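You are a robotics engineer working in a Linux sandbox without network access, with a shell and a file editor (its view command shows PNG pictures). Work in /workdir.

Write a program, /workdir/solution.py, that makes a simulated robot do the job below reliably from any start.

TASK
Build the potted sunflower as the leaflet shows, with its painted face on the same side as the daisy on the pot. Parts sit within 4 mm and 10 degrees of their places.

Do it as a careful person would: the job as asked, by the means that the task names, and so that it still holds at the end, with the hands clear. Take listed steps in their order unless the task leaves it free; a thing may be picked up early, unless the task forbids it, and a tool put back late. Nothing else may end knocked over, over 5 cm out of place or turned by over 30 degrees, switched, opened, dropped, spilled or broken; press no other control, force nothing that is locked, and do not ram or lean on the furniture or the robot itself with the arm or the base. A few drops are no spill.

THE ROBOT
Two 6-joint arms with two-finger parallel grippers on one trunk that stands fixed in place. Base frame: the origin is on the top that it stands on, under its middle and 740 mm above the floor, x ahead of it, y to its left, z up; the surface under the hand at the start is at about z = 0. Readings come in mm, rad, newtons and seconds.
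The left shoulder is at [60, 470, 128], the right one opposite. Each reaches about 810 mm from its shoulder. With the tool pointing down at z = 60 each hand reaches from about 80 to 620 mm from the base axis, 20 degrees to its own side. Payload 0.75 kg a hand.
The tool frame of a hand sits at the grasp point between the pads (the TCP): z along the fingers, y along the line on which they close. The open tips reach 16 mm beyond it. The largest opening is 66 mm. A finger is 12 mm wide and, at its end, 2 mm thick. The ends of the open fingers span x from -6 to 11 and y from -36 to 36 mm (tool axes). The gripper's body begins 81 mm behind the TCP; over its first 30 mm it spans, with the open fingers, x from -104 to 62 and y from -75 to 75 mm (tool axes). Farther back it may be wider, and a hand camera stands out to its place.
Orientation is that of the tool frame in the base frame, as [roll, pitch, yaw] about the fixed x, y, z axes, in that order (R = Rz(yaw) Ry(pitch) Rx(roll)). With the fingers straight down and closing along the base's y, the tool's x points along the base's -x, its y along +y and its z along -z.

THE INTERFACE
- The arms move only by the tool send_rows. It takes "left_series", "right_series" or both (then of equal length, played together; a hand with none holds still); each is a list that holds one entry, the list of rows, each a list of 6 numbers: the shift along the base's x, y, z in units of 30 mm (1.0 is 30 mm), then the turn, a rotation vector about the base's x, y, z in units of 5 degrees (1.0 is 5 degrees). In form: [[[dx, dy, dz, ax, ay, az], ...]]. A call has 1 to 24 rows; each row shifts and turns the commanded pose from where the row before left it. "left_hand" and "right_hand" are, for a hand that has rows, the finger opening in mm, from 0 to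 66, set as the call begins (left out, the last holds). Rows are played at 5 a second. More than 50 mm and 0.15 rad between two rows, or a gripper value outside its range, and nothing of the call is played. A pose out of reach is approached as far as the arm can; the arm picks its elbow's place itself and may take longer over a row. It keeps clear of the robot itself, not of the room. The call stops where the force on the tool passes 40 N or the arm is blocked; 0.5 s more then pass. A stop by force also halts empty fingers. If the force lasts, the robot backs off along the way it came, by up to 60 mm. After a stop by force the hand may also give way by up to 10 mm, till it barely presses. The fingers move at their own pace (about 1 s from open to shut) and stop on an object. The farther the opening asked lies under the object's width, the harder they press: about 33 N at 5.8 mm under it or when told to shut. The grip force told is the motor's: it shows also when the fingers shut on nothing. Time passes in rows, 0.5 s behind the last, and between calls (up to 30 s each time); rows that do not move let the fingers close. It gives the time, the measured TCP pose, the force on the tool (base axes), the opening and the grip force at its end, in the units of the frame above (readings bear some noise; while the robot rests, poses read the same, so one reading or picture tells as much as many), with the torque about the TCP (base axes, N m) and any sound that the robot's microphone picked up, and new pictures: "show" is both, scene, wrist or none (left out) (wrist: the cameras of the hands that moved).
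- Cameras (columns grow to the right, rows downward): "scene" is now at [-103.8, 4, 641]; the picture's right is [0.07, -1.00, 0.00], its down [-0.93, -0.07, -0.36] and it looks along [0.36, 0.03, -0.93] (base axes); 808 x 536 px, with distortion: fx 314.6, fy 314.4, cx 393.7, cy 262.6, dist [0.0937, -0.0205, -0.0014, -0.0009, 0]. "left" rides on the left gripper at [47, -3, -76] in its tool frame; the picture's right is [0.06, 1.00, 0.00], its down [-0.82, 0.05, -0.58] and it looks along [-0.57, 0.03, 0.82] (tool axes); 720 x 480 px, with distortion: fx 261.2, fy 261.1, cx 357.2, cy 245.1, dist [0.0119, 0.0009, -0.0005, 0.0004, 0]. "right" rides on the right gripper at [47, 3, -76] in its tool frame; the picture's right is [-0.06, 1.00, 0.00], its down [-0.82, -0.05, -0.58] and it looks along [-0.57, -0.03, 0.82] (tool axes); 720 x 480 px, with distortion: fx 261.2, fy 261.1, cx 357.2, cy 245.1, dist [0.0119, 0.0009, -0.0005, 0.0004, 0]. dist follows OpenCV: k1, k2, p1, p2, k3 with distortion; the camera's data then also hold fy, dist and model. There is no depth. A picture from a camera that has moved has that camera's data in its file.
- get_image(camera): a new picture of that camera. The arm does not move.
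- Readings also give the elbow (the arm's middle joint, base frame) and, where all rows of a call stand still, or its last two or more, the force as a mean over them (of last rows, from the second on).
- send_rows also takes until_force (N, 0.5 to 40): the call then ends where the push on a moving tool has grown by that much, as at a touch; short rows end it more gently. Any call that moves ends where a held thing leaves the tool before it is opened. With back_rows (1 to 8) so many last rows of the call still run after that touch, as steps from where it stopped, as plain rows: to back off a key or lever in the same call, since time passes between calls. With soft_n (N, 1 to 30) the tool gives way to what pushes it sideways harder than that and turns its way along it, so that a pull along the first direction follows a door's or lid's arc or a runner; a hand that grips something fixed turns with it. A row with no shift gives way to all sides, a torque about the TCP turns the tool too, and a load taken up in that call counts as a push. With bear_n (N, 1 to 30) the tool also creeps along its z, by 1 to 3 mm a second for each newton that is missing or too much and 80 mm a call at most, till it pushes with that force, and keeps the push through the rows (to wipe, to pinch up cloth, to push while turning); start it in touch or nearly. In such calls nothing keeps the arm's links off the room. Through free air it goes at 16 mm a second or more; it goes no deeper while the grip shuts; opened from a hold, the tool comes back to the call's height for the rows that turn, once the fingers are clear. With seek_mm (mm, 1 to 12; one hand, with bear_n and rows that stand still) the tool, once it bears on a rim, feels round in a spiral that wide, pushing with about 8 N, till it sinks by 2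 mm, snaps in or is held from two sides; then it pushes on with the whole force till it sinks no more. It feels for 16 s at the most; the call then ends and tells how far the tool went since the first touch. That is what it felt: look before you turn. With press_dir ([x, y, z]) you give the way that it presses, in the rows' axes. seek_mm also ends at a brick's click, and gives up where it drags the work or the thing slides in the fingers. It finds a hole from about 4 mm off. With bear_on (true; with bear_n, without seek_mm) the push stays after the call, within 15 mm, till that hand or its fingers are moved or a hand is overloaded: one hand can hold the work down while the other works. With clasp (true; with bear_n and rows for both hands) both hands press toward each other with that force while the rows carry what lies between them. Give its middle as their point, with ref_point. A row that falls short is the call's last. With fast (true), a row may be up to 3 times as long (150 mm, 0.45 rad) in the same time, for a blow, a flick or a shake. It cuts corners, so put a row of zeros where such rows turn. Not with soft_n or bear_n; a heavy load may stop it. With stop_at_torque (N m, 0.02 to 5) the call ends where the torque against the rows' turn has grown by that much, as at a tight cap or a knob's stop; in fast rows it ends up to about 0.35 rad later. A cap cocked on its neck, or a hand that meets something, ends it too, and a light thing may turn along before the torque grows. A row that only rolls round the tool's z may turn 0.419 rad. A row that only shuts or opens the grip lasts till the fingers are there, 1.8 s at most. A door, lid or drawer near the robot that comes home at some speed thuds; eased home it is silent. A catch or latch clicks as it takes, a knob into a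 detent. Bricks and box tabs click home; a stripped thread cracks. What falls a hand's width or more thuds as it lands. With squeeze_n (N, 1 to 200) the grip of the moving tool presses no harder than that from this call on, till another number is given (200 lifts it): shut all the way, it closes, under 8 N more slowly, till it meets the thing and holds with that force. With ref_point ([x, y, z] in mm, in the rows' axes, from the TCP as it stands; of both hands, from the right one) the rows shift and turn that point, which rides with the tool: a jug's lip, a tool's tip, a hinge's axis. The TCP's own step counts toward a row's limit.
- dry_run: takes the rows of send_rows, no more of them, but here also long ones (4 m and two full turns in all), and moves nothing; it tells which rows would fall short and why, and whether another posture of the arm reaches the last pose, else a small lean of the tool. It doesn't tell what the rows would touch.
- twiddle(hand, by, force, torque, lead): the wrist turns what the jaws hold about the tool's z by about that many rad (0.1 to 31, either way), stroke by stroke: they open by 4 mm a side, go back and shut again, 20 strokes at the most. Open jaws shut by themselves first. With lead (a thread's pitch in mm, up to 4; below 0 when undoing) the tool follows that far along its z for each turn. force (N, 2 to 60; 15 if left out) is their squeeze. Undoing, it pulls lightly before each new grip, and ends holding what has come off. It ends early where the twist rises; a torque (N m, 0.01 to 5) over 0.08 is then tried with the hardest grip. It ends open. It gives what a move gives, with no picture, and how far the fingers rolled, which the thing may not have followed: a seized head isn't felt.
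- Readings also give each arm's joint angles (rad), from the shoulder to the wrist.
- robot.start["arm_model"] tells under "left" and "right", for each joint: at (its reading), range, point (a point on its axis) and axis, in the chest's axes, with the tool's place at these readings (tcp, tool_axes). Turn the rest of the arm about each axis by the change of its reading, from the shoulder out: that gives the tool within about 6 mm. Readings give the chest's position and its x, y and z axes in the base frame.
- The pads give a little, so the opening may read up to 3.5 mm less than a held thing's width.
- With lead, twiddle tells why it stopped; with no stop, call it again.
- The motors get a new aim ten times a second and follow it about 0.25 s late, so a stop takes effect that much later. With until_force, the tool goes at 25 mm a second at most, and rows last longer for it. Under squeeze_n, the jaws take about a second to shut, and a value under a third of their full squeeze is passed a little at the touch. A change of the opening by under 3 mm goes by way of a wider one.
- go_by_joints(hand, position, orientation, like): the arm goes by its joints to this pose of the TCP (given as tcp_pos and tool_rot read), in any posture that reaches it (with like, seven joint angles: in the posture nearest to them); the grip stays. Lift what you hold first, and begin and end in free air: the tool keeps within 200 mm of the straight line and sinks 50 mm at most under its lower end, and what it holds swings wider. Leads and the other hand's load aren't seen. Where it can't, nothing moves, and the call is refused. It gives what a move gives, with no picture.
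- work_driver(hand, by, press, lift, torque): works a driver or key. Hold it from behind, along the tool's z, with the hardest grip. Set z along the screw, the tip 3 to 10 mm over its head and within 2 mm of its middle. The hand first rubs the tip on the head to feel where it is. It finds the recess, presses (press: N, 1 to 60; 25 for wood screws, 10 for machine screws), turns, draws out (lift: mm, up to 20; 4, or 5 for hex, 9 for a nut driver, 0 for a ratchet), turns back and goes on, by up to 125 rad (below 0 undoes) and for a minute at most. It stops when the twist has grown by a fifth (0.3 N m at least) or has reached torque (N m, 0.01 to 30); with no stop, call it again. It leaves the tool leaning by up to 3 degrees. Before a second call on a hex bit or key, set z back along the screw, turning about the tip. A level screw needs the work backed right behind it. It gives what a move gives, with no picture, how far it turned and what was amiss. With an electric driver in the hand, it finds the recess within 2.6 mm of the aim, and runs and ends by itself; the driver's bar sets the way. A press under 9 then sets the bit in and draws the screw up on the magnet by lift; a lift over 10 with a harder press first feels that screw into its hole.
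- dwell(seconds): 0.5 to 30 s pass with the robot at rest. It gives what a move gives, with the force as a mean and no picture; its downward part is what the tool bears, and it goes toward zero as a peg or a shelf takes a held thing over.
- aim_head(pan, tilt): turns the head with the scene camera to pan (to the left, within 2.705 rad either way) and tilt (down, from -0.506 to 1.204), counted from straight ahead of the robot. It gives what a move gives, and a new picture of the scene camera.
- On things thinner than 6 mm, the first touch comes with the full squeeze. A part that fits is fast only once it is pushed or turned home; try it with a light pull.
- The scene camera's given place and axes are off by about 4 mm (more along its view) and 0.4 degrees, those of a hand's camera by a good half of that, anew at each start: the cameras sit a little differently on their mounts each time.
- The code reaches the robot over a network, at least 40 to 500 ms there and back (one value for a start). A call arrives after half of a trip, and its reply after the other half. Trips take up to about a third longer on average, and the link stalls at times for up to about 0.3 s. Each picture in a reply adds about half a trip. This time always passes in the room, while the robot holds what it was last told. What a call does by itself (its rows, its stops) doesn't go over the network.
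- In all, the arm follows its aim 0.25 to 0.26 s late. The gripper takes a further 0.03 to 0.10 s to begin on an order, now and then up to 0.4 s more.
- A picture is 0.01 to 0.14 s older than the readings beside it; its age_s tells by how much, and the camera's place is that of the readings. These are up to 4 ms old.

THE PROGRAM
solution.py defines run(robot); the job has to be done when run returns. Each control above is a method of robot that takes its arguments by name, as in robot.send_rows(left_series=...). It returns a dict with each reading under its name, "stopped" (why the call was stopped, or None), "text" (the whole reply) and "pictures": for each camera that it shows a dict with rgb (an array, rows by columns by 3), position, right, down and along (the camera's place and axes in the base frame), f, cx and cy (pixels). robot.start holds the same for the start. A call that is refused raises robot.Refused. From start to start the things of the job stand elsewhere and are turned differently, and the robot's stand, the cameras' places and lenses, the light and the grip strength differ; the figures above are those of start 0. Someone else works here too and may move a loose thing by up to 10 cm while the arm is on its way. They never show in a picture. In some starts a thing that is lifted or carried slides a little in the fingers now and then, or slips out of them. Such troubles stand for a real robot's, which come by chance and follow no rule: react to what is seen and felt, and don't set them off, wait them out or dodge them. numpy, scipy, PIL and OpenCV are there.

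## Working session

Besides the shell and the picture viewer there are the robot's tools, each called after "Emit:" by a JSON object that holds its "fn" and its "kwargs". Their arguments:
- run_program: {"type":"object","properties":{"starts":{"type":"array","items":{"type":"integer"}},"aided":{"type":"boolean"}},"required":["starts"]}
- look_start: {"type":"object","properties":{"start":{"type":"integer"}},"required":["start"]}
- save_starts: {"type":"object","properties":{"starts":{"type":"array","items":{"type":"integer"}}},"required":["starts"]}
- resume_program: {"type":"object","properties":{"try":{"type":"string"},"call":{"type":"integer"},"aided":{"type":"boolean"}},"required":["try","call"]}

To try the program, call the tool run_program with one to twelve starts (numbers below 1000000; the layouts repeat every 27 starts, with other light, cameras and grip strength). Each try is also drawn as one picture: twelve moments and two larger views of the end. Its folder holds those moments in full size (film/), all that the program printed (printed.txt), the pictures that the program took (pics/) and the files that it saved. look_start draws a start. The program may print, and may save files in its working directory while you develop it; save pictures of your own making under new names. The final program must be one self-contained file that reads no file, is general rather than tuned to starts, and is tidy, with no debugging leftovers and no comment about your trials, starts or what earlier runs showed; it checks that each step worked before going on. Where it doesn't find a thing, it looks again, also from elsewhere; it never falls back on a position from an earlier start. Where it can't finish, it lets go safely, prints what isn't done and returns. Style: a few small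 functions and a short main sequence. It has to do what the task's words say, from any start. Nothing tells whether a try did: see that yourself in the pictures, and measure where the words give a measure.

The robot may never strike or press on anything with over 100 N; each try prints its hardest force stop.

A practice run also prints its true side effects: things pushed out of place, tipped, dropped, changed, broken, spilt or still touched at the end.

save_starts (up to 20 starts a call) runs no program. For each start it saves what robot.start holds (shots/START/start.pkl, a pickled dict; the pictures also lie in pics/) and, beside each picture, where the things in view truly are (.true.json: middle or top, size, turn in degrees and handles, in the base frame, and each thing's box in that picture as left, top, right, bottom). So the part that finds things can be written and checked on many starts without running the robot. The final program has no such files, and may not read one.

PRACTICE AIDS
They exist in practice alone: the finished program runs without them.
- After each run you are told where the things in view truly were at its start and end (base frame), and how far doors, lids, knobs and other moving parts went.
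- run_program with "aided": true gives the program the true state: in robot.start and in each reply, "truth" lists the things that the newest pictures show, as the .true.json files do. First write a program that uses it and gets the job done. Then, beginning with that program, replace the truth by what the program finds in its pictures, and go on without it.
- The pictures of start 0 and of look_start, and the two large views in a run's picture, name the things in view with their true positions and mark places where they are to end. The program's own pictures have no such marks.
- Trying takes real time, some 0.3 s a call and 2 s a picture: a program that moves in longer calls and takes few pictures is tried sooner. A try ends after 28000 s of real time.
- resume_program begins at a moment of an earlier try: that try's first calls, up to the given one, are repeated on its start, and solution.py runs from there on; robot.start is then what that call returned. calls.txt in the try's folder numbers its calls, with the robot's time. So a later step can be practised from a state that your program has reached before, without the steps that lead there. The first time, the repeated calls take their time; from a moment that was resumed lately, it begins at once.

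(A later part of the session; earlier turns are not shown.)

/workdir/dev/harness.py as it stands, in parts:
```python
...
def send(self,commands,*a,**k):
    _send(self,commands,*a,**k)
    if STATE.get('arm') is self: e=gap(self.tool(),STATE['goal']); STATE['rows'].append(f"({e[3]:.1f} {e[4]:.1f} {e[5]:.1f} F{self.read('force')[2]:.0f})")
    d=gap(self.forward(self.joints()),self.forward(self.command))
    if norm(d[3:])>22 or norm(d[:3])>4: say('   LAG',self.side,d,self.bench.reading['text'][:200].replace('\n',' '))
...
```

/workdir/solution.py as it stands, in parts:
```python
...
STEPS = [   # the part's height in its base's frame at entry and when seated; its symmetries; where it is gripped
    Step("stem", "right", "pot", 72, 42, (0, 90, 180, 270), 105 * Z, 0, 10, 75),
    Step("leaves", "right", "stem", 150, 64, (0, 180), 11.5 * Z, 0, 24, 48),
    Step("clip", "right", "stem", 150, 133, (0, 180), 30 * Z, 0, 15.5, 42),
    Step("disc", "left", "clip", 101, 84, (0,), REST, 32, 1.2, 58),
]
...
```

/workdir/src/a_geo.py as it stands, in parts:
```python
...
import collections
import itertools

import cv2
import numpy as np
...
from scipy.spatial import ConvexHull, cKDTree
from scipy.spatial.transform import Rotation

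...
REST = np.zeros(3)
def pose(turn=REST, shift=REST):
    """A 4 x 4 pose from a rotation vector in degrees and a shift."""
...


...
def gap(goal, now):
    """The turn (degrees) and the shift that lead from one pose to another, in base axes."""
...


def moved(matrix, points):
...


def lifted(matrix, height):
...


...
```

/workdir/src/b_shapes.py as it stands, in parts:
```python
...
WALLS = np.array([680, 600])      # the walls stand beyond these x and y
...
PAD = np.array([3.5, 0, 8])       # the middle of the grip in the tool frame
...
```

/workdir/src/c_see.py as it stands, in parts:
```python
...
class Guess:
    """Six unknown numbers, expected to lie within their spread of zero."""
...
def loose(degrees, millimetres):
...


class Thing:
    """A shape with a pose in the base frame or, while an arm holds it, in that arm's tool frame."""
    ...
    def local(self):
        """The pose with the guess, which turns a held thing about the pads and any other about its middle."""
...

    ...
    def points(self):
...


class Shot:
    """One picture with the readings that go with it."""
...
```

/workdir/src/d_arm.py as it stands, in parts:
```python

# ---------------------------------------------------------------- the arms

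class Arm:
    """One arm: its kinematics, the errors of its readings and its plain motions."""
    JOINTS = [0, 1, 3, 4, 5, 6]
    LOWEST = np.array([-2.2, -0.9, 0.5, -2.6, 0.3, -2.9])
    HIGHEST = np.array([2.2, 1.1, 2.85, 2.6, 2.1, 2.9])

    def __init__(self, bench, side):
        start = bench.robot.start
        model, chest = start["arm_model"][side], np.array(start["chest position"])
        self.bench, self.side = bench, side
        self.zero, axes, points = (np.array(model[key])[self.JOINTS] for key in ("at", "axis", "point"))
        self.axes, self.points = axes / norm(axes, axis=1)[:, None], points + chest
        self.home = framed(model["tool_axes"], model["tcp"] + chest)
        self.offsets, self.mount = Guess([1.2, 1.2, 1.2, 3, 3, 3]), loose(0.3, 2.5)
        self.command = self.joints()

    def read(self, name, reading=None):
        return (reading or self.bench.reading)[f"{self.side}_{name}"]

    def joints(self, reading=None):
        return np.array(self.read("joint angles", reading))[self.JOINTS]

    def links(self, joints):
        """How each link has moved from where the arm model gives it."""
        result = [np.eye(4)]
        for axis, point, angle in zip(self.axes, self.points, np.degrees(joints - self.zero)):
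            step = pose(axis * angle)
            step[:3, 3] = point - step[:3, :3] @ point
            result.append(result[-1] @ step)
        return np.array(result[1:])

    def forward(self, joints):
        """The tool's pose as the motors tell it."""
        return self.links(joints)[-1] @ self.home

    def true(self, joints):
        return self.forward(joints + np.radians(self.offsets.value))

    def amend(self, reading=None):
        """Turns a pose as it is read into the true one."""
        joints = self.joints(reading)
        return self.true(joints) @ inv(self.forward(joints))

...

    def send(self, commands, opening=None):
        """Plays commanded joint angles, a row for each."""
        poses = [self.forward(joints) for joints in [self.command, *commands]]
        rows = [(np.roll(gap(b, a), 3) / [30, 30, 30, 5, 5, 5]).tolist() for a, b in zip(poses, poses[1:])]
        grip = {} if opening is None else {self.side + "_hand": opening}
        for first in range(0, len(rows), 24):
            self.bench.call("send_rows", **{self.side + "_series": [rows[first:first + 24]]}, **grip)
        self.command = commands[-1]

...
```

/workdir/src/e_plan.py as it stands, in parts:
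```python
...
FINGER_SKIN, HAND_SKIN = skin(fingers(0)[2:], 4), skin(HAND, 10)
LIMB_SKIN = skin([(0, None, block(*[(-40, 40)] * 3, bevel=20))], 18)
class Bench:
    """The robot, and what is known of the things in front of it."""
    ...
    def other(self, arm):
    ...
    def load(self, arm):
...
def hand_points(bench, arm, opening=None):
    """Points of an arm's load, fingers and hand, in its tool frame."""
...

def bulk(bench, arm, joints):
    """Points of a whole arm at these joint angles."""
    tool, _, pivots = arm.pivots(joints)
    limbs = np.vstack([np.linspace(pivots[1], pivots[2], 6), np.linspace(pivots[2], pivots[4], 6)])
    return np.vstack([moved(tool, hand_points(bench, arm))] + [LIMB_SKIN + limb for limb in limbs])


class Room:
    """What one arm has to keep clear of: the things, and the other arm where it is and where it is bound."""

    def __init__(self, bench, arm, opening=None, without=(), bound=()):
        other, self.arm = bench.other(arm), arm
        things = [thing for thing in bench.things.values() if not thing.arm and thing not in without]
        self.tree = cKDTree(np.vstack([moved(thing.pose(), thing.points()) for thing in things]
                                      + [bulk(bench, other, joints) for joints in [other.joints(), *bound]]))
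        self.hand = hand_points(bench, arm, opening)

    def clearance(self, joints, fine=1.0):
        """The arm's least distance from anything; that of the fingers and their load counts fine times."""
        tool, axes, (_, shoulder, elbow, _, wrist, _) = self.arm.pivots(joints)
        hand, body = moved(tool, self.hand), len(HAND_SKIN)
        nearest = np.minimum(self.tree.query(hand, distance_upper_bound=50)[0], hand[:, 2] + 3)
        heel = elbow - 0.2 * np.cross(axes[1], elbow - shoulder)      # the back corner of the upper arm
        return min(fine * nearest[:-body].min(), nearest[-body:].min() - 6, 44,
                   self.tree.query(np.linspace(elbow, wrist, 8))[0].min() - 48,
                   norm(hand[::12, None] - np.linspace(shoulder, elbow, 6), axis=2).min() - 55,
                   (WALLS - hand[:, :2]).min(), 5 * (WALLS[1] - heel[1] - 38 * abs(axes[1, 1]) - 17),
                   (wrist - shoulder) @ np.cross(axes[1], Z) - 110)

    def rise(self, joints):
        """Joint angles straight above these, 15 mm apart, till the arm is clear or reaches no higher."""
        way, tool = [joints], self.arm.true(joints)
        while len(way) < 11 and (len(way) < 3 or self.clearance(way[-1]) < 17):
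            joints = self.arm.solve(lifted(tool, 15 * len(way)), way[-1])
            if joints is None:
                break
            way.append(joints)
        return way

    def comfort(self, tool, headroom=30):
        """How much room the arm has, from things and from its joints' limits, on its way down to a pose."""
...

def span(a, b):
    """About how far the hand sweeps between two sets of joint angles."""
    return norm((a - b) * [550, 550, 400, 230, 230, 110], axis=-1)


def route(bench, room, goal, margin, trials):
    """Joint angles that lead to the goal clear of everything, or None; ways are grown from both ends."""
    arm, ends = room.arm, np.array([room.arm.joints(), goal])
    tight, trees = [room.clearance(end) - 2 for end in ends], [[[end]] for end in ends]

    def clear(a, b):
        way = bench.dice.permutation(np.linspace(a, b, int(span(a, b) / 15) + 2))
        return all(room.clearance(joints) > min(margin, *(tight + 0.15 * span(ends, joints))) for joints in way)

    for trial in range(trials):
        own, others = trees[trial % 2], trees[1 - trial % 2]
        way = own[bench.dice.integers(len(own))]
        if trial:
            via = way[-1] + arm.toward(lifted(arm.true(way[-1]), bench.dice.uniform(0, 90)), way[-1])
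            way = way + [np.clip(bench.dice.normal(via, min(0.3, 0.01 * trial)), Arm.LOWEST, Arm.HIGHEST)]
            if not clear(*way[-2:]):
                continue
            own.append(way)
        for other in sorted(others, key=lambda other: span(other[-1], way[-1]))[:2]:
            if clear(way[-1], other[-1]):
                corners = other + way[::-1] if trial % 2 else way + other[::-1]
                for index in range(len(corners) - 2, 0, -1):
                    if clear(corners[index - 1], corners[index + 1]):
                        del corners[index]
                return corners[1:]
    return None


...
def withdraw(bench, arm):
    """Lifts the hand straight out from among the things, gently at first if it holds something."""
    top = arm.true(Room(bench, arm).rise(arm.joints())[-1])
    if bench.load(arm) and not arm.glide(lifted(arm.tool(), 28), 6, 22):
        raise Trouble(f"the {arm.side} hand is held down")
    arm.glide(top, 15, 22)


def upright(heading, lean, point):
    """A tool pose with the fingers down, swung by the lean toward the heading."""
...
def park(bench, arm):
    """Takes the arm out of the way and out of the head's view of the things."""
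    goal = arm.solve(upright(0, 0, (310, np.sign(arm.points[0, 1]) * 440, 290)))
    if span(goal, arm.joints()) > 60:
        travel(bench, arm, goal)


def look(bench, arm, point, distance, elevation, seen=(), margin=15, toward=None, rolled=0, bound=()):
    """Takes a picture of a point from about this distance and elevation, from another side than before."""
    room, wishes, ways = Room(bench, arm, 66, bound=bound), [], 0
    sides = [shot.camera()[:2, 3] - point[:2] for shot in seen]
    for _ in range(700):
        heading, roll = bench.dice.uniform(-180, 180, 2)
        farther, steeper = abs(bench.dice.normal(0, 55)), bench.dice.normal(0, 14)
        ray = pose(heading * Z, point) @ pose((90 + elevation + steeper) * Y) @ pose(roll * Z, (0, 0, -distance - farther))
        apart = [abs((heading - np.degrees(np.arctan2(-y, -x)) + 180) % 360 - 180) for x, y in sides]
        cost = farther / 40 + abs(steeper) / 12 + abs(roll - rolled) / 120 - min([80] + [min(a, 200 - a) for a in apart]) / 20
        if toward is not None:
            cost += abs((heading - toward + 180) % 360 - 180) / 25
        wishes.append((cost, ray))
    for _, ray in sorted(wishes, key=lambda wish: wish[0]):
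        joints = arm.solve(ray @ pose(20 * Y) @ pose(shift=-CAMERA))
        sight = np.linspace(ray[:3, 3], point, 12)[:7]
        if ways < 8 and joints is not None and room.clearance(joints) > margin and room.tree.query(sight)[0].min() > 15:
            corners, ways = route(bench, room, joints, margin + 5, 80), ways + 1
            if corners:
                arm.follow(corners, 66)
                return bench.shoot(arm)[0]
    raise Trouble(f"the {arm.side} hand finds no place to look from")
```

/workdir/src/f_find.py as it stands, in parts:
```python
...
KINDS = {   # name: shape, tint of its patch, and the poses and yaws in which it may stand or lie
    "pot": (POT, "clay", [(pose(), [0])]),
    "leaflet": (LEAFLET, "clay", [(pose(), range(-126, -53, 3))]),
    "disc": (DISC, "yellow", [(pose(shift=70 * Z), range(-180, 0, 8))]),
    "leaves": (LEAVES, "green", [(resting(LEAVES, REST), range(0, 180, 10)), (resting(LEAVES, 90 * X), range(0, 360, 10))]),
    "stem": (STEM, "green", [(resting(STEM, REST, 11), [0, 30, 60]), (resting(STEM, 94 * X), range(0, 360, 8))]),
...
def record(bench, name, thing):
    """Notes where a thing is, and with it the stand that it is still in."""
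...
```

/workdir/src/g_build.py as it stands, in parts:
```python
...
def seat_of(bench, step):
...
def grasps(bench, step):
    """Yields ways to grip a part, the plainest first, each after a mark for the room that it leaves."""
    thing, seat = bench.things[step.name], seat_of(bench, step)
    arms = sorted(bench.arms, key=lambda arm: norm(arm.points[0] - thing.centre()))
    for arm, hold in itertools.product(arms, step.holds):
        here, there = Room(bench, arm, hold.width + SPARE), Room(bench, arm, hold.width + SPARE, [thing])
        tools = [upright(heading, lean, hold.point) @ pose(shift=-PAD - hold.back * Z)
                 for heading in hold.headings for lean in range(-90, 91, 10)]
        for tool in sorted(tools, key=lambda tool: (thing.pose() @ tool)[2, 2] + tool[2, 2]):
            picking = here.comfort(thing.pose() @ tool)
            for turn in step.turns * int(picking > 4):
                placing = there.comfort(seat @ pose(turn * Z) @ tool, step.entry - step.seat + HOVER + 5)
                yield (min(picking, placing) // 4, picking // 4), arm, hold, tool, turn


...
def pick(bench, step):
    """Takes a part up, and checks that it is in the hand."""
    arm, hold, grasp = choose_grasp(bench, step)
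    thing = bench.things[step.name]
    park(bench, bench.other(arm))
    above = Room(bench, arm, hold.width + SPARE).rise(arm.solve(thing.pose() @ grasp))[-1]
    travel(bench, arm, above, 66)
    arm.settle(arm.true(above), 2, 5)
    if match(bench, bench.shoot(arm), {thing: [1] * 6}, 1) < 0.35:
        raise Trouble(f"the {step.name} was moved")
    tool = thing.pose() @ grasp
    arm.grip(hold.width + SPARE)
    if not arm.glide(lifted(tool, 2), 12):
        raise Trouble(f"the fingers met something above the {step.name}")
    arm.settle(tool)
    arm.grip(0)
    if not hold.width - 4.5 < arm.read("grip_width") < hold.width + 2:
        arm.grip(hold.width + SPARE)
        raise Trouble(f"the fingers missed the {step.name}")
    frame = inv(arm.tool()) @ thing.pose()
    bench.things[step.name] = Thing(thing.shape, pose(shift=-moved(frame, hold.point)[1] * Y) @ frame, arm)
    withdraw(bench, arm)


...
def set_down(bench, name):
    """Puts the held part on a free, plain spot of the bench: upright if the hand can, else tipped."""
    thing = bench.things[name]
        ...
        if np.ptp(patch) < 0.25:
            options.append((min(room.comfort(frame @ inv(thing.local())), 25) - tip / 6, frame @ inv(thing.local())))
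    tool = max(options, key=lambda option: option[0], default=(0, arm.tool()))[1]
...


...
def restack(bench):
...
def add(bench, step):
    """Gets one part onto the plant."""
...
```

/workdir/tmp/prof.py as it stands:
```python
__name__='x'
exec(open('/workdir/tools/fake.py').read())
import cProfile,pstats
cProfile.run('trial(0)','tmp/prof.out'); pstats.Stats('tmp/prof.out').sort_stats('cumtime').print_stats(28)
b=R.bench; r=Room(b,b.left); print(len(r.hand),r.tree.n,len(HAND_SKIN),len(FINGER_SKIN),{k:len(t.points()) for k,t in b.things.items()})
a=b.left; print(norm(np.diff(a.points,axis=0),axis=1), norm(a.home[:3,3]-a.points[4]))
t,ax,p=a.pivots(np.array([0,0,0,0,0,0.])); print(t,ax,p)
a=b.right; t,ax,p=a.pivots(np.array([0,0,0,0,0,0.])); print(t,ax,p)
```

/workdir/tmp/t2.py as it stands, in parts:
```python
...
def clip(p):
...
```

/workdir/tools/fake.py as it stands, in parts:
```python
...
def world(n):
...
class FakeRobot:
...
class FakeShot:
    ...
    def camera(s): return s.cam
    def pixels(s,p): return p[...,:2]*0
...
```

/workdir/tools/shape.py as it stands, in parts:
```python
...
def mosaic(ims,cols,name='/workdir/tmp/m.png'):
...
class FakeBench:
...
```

```bash
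cd /workdir; python - <<'E'
p='/workdir/src/d_arm.py'; s=open(p).read()
head=s[:s.index('    def send(')]
new='''

# ---------------------------------------------------------------- the arms

def swing(about_z, about_y):
    cz, sz, cy, sy = math.cos(about_z), math.sin(about_z), math.cos(about_y), math.sin(about_y)
    return np.array([[cz * cy, -sz, cz * sy], [sz * cy, cz, sz * sy], [-sy, 0, cy]])


class Arm:
    """One arm: its kinematics, the errors of its readings and its plain motions."""
    JOINTS = [0, 1, 3, 4, 5, 6]
    LOWEST = np.array([-2.2, -0.9, 0.5, -2.6, 0.3, -2.9])
    HIGHEST = np.array([2.2, 1.1, 2.85, 2.6, 2.1, 2.9])
    UPPER_ARM, FOREARM, HAND = np.array([59.55, 0, 300]), 300, 199.75

    def __init__(self, bench, side):
        start = bench.robot.start
        model = start["arm_model"][side]
        self.bench, self.side = bench, side
        self.shoulder = np.add(model["point"][1], start["chest position"])
        self.signs = np.where([1, 0, 0, 1, 0, 1], np.sign(model["axis"][0][2]), 1)
        self.offsets, self.mount = Guess([1.2, 1.2, 1.2, 3, 3, 3]), loose(0.3, 2.5)
        self.command = self.joints()

    def read(self, name, reading=None):
        return (reading or self.bench.reading)[f"{self.side}_{name}"]

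    def joints(self, reading=None):
        return np.array(self.read("joint angles", reading))[self.JOINTS]

    def chain(self, joints):
        """The tool's pose, the joints' axes, and the elbow and wrist, for angles without errors."""
        waist, shoulder, elbow, twist, bend, roll = joints * self.signs
        upper, fore, tool = swing(waist, shoulder), swing(waist, shoulder + elbow), np.eye(4)
        hand, middle = fore @ swing(twist, bend), self.shoulder + upper @ self.UPPER_ARM
        wrist = middle + self.FOREARM * fore[:, 2]
        tool[:3, :3], tool[:3, 3] = hand @ swing(roll, 0), wrist + self.HAND * hand[:, 2]
        return tool, np.array([Z, upper[:, 1], upper[:, 1], fore[:, 2], hand[:, 1], hand[:, 2]]), middle, wrist

    def posture(self, joints):
        """The same, as it truly is when the motors read these angles."""
        return self.chain(joints + np.radians(self.offsets.value))

    def true(self, joints):
        return self.posture(joints)[0]

    def amend(self, reading=None):
        """Turns a pose as it is read into the true one."""
        joints = self.joints(reading)
        return self.true(joints) @ inv(self.chain(joints)[0])

    def tool(self, reading=None):
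        roll, pitch, yaw = self.read("tool_rot", reading)
        told = pose(np.degrees(roll) * X, self.read("tcp_pos", reading))
        told[:3, :3] = swing(yaw, pitch) @ told[:3, :3]
        return self.amend(reading) @ told

    def toward(self, goal, joints, now=None):
        """The change of the joints that takes the tool to a pose nearby."""
        tool, axes, elbow, wrist = self.posture(joints)
        levers = tool[:3, 3] - [self.shoulder, self.shoulder, elbow, wrist, wrist, wrist]
        slopes = np.c_[np.degrees(axes), np.cross(axes, levers)] * self.signs[:, None]
        return np.linalg.solve(slopes @ slopes.T + np.eye(6), slopes @ gap(goal, tool if now is None else now))

    def solve(self, goal):
        """The joint angles that bring the tool to a pose, or None."""
        x, y, z = reach = goal[:3, 3] - self.HAND * goal[:3, 2] - self.shoulder
        upper, crook, far = norm(self.UPPER_ARM), math.atan2(self.UPPER_ARM[0], self.UPPER_ARM[2]), norm(reach)
        if not 100 < far < upper + self.FOREARM:
            return None
        waist, elbow = math.atan2(y, x), math.acos((far ** 2 - upper ** 2 - self.FOREARM ** 2) / (2 * upper * self.FOREARM))
        shoulder = math.atan2(math.hypot(x, y), z) - math.asin(self.FOREARM * math.sin(elbow) / far)
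        hand = swing(waist, shoulder + elbow).T @ goal[:3, :3]
        joints = np.array([waist, shoulder - crook, elbow + crook, math.atan2(hand[1, 2], hand[0, 2]),
                           math.acos(np.clip(hand[2, 2], -1, 1)), math.atan2(hand[2, 1], -hand[2, 0])])
        joints = joints * self.signs - np.radians(self.offsets.value)
        return joints if np.all((joints > self.LOWEST) & (joints < self.HIGHEST)) else None

'''
s=new+s[len(head):]
s=s.replace('self.forward(joints)','self.chain(joints)[0]')
open(p,'w').write(s)
p='/workdir/src/a_geo.py'; s=open(p).read(); s=s.replace('import itertools\n','import itertools\nimport math\n'); open(p,'w').write(s)
p='/workdir/src/e_plan.py'; s=open(p).read()
old=s[s.index('def bulk('):s.index('def span(')]
new='''def bulk(bench, arm, joints):
    """Points of a whole arm at these joint angles."""
    tool, _, elbow, wrist = arm.posture(joints)
    limbs = np.vstack([np.linspace(arm.shoulder, elbow, 6), np.linspace(elbow, wrist, 6)])
    return np.vstack([moved(tool, hand_points(bench, arm))] + [LIMB_SKIN + limb for limb in limbs])


class Room:
    """What one arm has to keep clear of: the things, and the other arm where it is and where it is bound."""
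    ALONG = np.linspace(0, 1, 8)[:, None]

    def __init__(self, bench, arm, opening=None, without=(), bound=()):
        other, self.arm = bench.other(arm), arm
        things = [thing for thing in bench.things.values() if not thing.arm and thing not in without]
        self.tree = cKDTree(np.vstack([moved(thing.pose(), thing.points()) for thing in things]
                                      + [bulk(bench, other, joints) for joints in [other.joints(), *bound]]),
                            leafsize=32, compact_nodes=False, balanced_tree=False)
        self.hand = hand_points(bench, arm, opening)
        self.body = np.arange(len(self.hand)) >= len(self.hand) - len(HAND_SKIN)
        self.cells, self.cell_of = np.unique(np.round(self.hand / 20) * 20, axis=0, return_inverse=True)

    def distances(self, points, limit):
        return np.minimum(self.tree.query(points, distance_upper_bound=limit)[0], points[:, 2] + 3)

    def clearance(self, joints, enough=20, fine=1.0):
        """The arm's least distance from anything, up to enough; that of the fingers and their load counts fine times."""
        tool, axes, elbow, wrist = self.arm.posture(joints)
        cells, (x, y, _), upper = moved(tool, self.cells), axes[1], elbow - self.arm.shoulder
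        near = (self.distances(cells, enough + 24) < enough + 24)[self.cell_of.ravel()]
        hand = self.distances(moved(tool, self.hand[near]), enough + 6)
        heel = elbow[1] + 0.2 * x * upper[2] + 38 * abs(y) + 17      # the back corner of the upper arm
        return min(np.where(self.body[near], hand - 6, hand * fine).min(initial=enough),
                   self.distances(elbow + self.ALONG * (wrist - elbow), enough + 48).min() - 48,
                   cdist(cells, elbow - self.ALONG * upper).min() - 65,
                   (WALLS - cells[:, :2]).min() - 10, 5 * (WALLS[1] - heel),
                   (wrist - self.arm.shoulder) @ [y, -x, 0] - 110)

    def rise(self, joints):
        """The joint angles straight above these at which the arm is clear, or as high as it reaches."""
        tool = self.arm.true(joints)
        for height in range(10, 160, 10):
            higher = self.arm.solve(lifted(tool, height))
            if higher is None or height > 35 and self.clearance(joints) > 17:
                break
            joints = higher
        return joints

    def comfort(self, tool, headroom=35):
        """How much room the arm has, from things and from its joints' limits, on its way down to a pose."""
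        way = [self.arm.solve(lifted(tool, height)) for height in np.linspace(0, headroom, 3)]
        if any(joints is None for joints in way):
            return -1
        limits = 3 + 80 * min(np.min(way - Arm.LOWEST), np.min(Arm.HIGHEST - way))
        return min(limits, *(self.clearance(joints, 16, 2.5) for joints in way))


'''
s=s.replace(old,new)
s=s.replace('''    tight, trees = [room.clearance(end) - 2 for end in ends], [[[end]] for end in ends]
''','''    tight, trees = [room.clearance(end, margin + 2) - 2 for end in ends], [[[end]] for end in ends]
''').replace('''all(room.clearance(joints) > min(margin, *(tight + 0.15 * span(ends, joints))) for joints in way)''','''all(room.clearance(joints, margin) >= min(margin, *(tight + 0.15 * span(ends, joints))) for joints in way)''')
s=s.replace('.rise(arm.joints())[-1]','.rise(arm.joints())').replace('np.sign(arm.points[0, 1])','np.sign(arm.shoulder[1])').replace('room.clearance(joints) > margin and room.tree.query(sight)[0].min() > 15','room.clearance(joints, margin) >= margin and room.distances(sight, 16).min() > 15')
open(p,'w').write(s)
p='/workdir/src/g_build.py'; s=open(p).read()
s=s.replace('arm.points[0]','arm.shoulder').replace('grasp))[-1]','grasp))').replace('min(room.comfort(frame @ inv(thing.local())), 25)','room.comfort(frame @ inv(thing.local()))').replace('- tip / 6','- tip / 12')
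open(p,'w').write(s)
p='/workdir/src/a_geo.py'; s=open(p).read(); s=s.replace('from scipy.spatial.transform','from scipy.spatial.distance import cdist\nfrom scipy.spatial.transform'); open(p,'w').write(s)
E
sed -i 's/a\.forward(\([a-z.()]*\))/a.chain(\1)[0]/g' tools/fake.py; sed -i 's/self\.forward(self\.joints())/self.chain(self.joints())[0]/; s/self\.forward(self\.command)/self.chain(self.command)[0]/' dev/harness.py; grep -n "chain" tools/fake.py dev/harness.py | cut -c1-200
cat > tmp/t16.py <<'E'
exec(open('tools/shape.py').read())
L=pickle.load(open('runs/011_start13/log.pkl','rb'))
b=FakeBench(L[0])
for a in b.arms:
    E=[];F=[]
    for r in L:
        q=a.joints(r); T=pose(Rotation.from_euler('xyz',a.read('tool_rot',r)).as_rotvec(degrees=True),a.read('tcp_pos',r))
        E.append(gap(a.chain(q)[0],T)); assert norm(gap(a.tool(r),T))<1e-6
        s=a.solve(a.true(q))
        if s is not None: F.append(abs(s-q).max())
    print(np.mean(E,0),np.std(E,0),len(F),max(F))
    t,ax,el,wr=a.posture(a.joints(L[209])); up=el-a.shoulder; print(el,(el-0.2*np.cross(ax[1],up))[1],el[1]+0.2*ax[1][0]*up[2])
E
python tmp/t16.py; sed -i '/^b=R.bench/,$d' tmp/prof.py; python tmp/prof.py | cut -c1-170
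```

```text
tools/fake.py:19:        r.start=r.now=dict(st); r.now['text']=''; r.now['stopped']=None; r.b=FakeBench(st); r.cmd={a.side:a.chain(a.joints())[0] for a in r.b.arms}; r.q={a.side:a.joints() for a in r.
tools/fake.py:33:                for _ in range(8): q=q+a.toward(c,q,a.chain(q))[0]
tools/fake.py:34:                assert norm(gap(c,a.chain(q)))[0]<1 and abs(q-r.q[a.side]).max()<.5,('jump',q,r.q[a.side])
tools/fake.py:36:            T=a.chain(q)[0]; r.now[a.side+'_joint angles']=np.insert(q,2,0); r.now[a.side+'_tcp_pos']=T[:3,3]; r.now[a.side+'_tool_rot']=Rotation.from_matrix(T[:3,:3]).as_euler('xyz')
dev/harness.py:58:    d=gap(self.chain(self.joints())[0],self.chain(self.command)[0])
[ 0.01  0.01 -0.    0.08  0.02 -0.08] [0.07 0.06 0.06 0.26 0.21 0.27] 415 8.881784197001252e-16
[-13.29 573.94 406.13] 619.3788208260702 619.3788208260702
[-0.    0.    0.04  0.05 -0.01 -0.05] [0.06 0.06 0.06 0.33 0.22 0.33] 421 1.3322676295501878e-15
[  95.01 -333.16  399.3 ] -385.7346598417981 -385.7346598417981
 0 t1 c2 p1 cpu0 | 109, in run
  File "src", line 1059, in persist
  File "src", line 1069, in prepare
  File "src", line 704, in park
  File "src", line 684, in travel
  File "src", line 510, in follow
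  File "src", line 495, in send
  File "src", line 564, in call
  File "<string>", line 33, in send_rows
  File "src", line 473, in toward
  File "src", line 42, in gap
    a, wrap = _makearray(a)
              ~~~~~~~~~~^^^
    new = asarray(a)
ValueError: setting an array element with a sequence. The requested array has an inhomogeneous shape after 1 dimensions. The detected shape was (4,) + inhomogeneous part.

Mon Dec 21 18:06:46 2026    tmp/prof.out

         76096 function calls (76058 primitive calls) in 0.357 seconds

   Ordered by: cumulative time
   List reduced from 360 to 28 due to restriction <28>

   ncalls  tottime  percall  cumtime  percall filename:lineno(function)
        1    0.000    0.000    0.357    0.357 {built-in method builtins.exec}
        1    0.000    0.000    0.357    0.357 <string>:1(<module>)
        1    0.001    0.001    0.357    0.357 <string>:69(trial)
        1    0.000    0.000    0.288    0.288 src:1106(run)
        1    0.000    0.000    0.288    0.288 src:1053(persist)
        1    0.000    0.000    0.288    0.288 src:1065(prepare)
        1    0.000    0.000    0.288    0.288 src:700(park)
        1    0.000    0.000    0.287    0.287 src:678(travel)
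        1    0.002    0.002    0.210    0.210 src:600(__init__)
        2    0.000    0.000    0.200    0.100 src:181(points)
        2    0.042    0.021    0.200    0.100 src:74(skin)
        1    0.000    0.000    0.070    0.070 src:650(route)
        4    0.000    0.000    0.066    0.017 src:655(clear)
        4    0.000    0.000    0.066    0.016 {built-in method builtins.all}
       77    0.002    0.000    0.065    0.001 src:657(<genexpr>)
        1    0.000    0.000    0.064    0.064 <string>:6(world)
        1    0.001    0.001    0.064    0.064 <string>:59(start)
       75    0.009    0.000    0.063    0.001 src:613(clearance)
        1    0.028    0.028    0.059    0.059 src:190(__init__)
      225    0.026    0.000    0.037    0.000 src:610(distances)
        3    0.028    0.009    0.028    0.009 {method 'argsort' of 'numpy.ndarray' objects}
```

```bash
cd /workdir; sed -i 's/a.chain(q))\[0\]/a.chain(q)[0])/; s/a.chain(q)))\[0\]/a.chain(q)[0]))/' tools/fake.py; sed -i 's/38 \* abs(y) + 17 /38 * abs(y) + 12 /' src/e_plan.py; python tmp/prof.py | cut -c1-170
```

```text
 0 t527 c277 p77 cpu43 | stem r0 0 14/16 | leaves r0 30 13/13 | clip r1 20 16/10 | disc l0 0 15/-1 | SETDOWN | <the left arm finds no clear way; trying again> | SETDOWN |
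Mon Dec 21 18:07:35 2026    tmp/prof.out

         8418605 function calls (8417068 primitive calls) in 42.698 seconds

   Ordered by: cumulative time
   List reduced from 385 to 28 due to restriction <28>

   ncalls  tottime  percall  cumtime  percall filename:lineno(function)
        1    0.000    0.000   42.698   42.698 {built-in method builtins.exec}
        1    0.000    0.000   42.698   42.698 <string>:1(<module>)
        1    0.001    0.001   42.698   42.698 <string>:69(trial)
        1    0.000    0.000   42.645   42.645 src:1106(run)
        5    0.002    0.000   42.644    8.529 src:1053(persist)
       11    0.000    0.000   35.078    3.189 src:1094(add)
    12937    1.954    0.000   23.693    0.002 src:613(clearance)
       11    0.002    0.000   23.626    2.148 src:1006(place)
    38847   16.352    0.000   18.482    0.000 src:610(distances)
        8    0.000    0.000   16.090    2.011 <string>:67(set_down)
        8    0.293    0.037   16.090    2.011 src:978(set_down)
       34    1.260    0.037   15.928    0.468 src:707(look)
     2733    0.096    0.000   14.586    0.005 src:636(comfort)
     3600    0.018    0.000   13.244    0.004 src:642(<genexpr>)
       53    0.088    0.002   10.740    0.203 src:650(route)
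     1217    0.074    0.000    9.928    0.008 src:655(clear)
     1217    0.010    0.000    9.707    0.008 {built-in method builtins.all}
    10862    0.202    0.000    9.700    0.001 src:657(<genexpr>)
        1    0.000    0.000    7.382    7.382 src:1065(prepare)
        1    0.004    0.004    7.033    7.033 src:807(calibrate)
       26    0.001    0.000    6.945    0.267 src:678(travel)
      183    0.022    0.000    6.869    0.038 src:489(send)
      277    0.004    0.000    6.798    0.025 src:561(call)
      256    0.188    0.001    6.794    0.027 <string>:22(send_rows)
       52    0.008    0.000    5.980    0.115 src:501(follow)
    12803    0.565    0.000    5.552    0.000 src:468(toward)
       35    0.001    0.000    5.467    0.156 src:700(park)
       11    0.000    0.000    4.486    0.408 src:1074(refresh)
```

```bash
cd /workdir; cat > tmp/t17.py <<'E'
__name__='x'
exec(open('/workdir/tools/fake.py').read())
def setup(n,k):
    global R
    st,W=world(n); R=FakeRobot(st); R.W=W; b=Bench(R)
    for a in b.arms:
        q=a.solve(upright(0,0,(310,np.sign(a.shoulder[1])*440,290))); T=a.true(q); b.reading=dict(b.reading); b.reading[a.side+'_joint angles']=np.insert(q,2,0); b.reading[a.side+'_tcp_pos']=T[:3,3]; b.reading[a.side+'_tool_rot']=Rotation.from_matrix(T[:3,:3]).as_euler('xyz')
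    for name in KINDS: record(b,name,Thing(KINDS[name][0],W[name]))
    b.built=[s.name for s in STEPS[:k]]; restack(b); return b
if len(sys.argv)>1:
  back=float(sys.argv[1])
  for n in range(27):
    b=setup(n,3); s=STEPS[3]; th=b.things['disc']; out=f'{n:2} '
    for a in b.arms:
        here,there=Room(b,a,17),Room(b,a,17,[th]); P=[];Q=[]
        for lean in range(-90,91,10):
            gs=[upright(h,l,REST)@pose(shift=-PAD-back*Z) for h,l in ((0,lean),(180,-lean))]
            P.append([here.comfort(th.pose()@g) for g in gs]); Q.append([there.comfort(seat_of(b,s)@g,17+21) for g in gs])
        f=lambda v:''.join('.' if x<4 else str(int(x//4)) for x in v)
        out+=f' {a.side[0]} pick {f(np.max(P,1))} place {f(np.max(Q,1))} both {f(np.minimum(P,Q).max(1))} |'
    print(out)
E
python tmp/t17.py 0
```

```text
 0  l pick ...1222222......... place .........3444444444 both .........2......... | r pick ..12............... place .2.24444........... both ...2............... |
 1  l pick .......22.......... place .........444444.... both ................... | r pick ................... place 23134444........... both ................... |
 2  l pick .......222222...... place ..........444441.1. both ..........222...... | r pick ......1............ place 444444444.......... both ......1............ |
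 3  l pick ...112222.......... place .........444444.... both ................... | r pick ...1............... place 44444442........... both ...1............... |
 4  l pick .....2222222222221. place ..........1344..... both ..........1222..... | r pick ................... place ...........244..... both ................... |
 5  l pick ......222.......... place ........14444444444 both ........1.......... | r pick ................... place 144................ both ................... |
 6  l pick ......11222........ place 2444444443......... both ......1122......... | r pick ................... place ...........44444444 both ................... |
 7  l pick ......22222222222.. place 344444444.......... both ......222.......... | r pick ................... place .............3444.. both ................... |
 8  l pick .........2......... place .........4444442..4 both .........2......... | r pick ................... place 3324444............ both ................... |
 9  l pick .......22222..21... place .........4444444444 both .........222..21... | r pick ................... place ....4442........... both ................... |
10  l pick ......22222.22222.. place 4444444444......... both ......2222......... | r pick ................... place .............444444 both ................... |
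11  l pick .....22222......... place ..44444443322111... both .....22222......... | r pick ................... place ............4441... both ................... |
12  l pick ......222222222221. place 4444444444......... both ......2222......... | r pick ................... place .............444444 both ................... |
13  l pick .12222222222222221. place .........244444.... both .........222222.... | r pick ...21.............. place 44444444........... both ...21.............. |
14  l pick ...22222221........ place .........3444444444 both .........21........ | r pick ..1................ place 23134444........... both ..1................ |
15  l pick ...1122222222221... place ...1444442......... both ...1122222......... | r pick ...1............... place ...............2341 both ................... |
16  l pick ...122222222222221. place ........24444444442 both ........2222222221. | r pick ...122............. place 1244444............ both ...122............. |
17  l pick ...1222222......... place ..........44444.... both ................... | r pick ...22.............. place 231344444.......... both ...22.............. |
18  l pick .......222......... place .........3444444444 both .........2......... | r pick ................... place 22134444........... both ................... |
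19  l pick ......122.......... place .........3444442.2. both ................... | r pick ................... place 44444443........... both ................... |
20  l pick ...1122222222221... place .........1444444444 both .........1222221... | r pick ..1222............. place ....44444.......... both ....2.............. |
21  l pick .....2222222222221. place 44444444........... both .....222........... | r pick .....12............ place .........144444.... both ................... |
22  l pick ...2222222..2221... place .....33333344444443 both .....22222..2221... | r pick ................... place .....42............ both ................... |
23  l pick .....12222......... place 4434444443......... both .....12211......... | r pick ................... place ...........44444444 both ................... |
24  l pick .....2222222222221. place .........444444.... both .........222222.... | r pick ................... place ...14443........... both ................... |
25  l pick .....22222......... place .........2444444444 both .........2......... | r pick ................... place ...14444........... both ................... |
26  l pick .11222222.......... place .........4444444444 both ................... | r pick ................... place ...1444............ both ................... |
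```

```bash
cd /workdir; cat > tmp/t13.py <<'E'
exec(open('tools/shape.py').read())
L=pickle.load(open('runs/011_start13/log.pkl','rb')); b=FakeBench(L[0])
ims=[cv2.resize(L[51]['pictures']['scene']['rgb'][...,::-1],(720,480))]
best=[]
for i,r in enumerate(L):
    if 'left' in (r.get('pictures') or {}):
        s=Shot(r['pictures']['left'],r,b.arms,b.arms[0]); P=np.array([[x,645,0] for x in range(0,700,50)],float); px=s.pixels(P); z=moved(inv(s.camera()),P)[:,2]
        best.append((((z>0)&(px>0).all(1)&(px<[720,480]).all(1)).sum(),i))
for _,i in sorted(best)[::-1][:3]: ims.append(L[i]['pictures']['left']['rgb'][...,::-1])
mosaic(ims,2)
E
python tmp/t13.py; sed -i 's/^  back=float(sys.argv\[1\])/  back=float(sys.argv[1]); WALLS[1]=float(sys.argv[2])/' tmp/t17.py; python tmp/t17.py 0 635 | cut -c1-84
```

```text
 0  l pick ...122222222....... place .........3444444444 both .........222....... | 
 1  l pick .......222......... place .........444444.... both .........2......... | 
 2  l pick .......222222...... place ..........444441.1. both ..........222...... | 
 3  l pick ...1122222......... place .........444444.... both .........2......... | 
 4  l pick .....2222222222221. place ..........1344..... both ..........1222..... | 
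 5  l pick ......2222......... place ........14444444444 both ........12......... | 
 6  l pick ......112222221.... place 2444444443......... both ......1122......... | 
 7  l pick ......22222222222.. place 344444444.......... both ......222.......... | 
 8  l pick .........22........ place .........4444444444 both .........22........ | 
 9  l pick .......222222221... place .........4444444444 both .........2222221... | 
10  l pick ......22222222222.. place 4444444444......... both ......2222......... | 
11  l pick .....2222222....... place ..44444443322111... both .....2222222....... | 
12  l pick ......222222222221. place 4444444444......... both ......2222......... | 
13  l pick .12222222222222221. place .........244444.... both .........222222.... | 
14  l pick ...222222222....... place .........3444444444 both .........222....... | 
15  l pick ...1122222222221... place ...1444442......... both ...1122222......... | 
16  l pick ...122222222222221. place ........24444444442 both ........2222222221. | 
17  l pick ...122222222.21.... place ..........44444.... both ..........22.21.... | 
18  l pick .......2222........ place .........3444444444 both .........22........ | 
19  l pick ......12222........ place .........3444442.2. both .........22........ | 
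20  l pick ...1122222222221... place .........1444444444 both .........1222221... | 
21  l pick .....2222222222221. place 44444444........... both .....222........... | 
22  l pick ...2222222222221... place .....33333344444443 both .....22222222221... | 
23  l pick .....122222........ place 4434444443......... both .....12211......... | 
24  l pick .....2222222222221. place .........4444442.1. both .........2222222.1. | 
25  l pick .....222222........ place .........2444444444 both .........22........ | 
26  l pick .112222222..2...... place .........4444444444 both .........2..2...... | 
```

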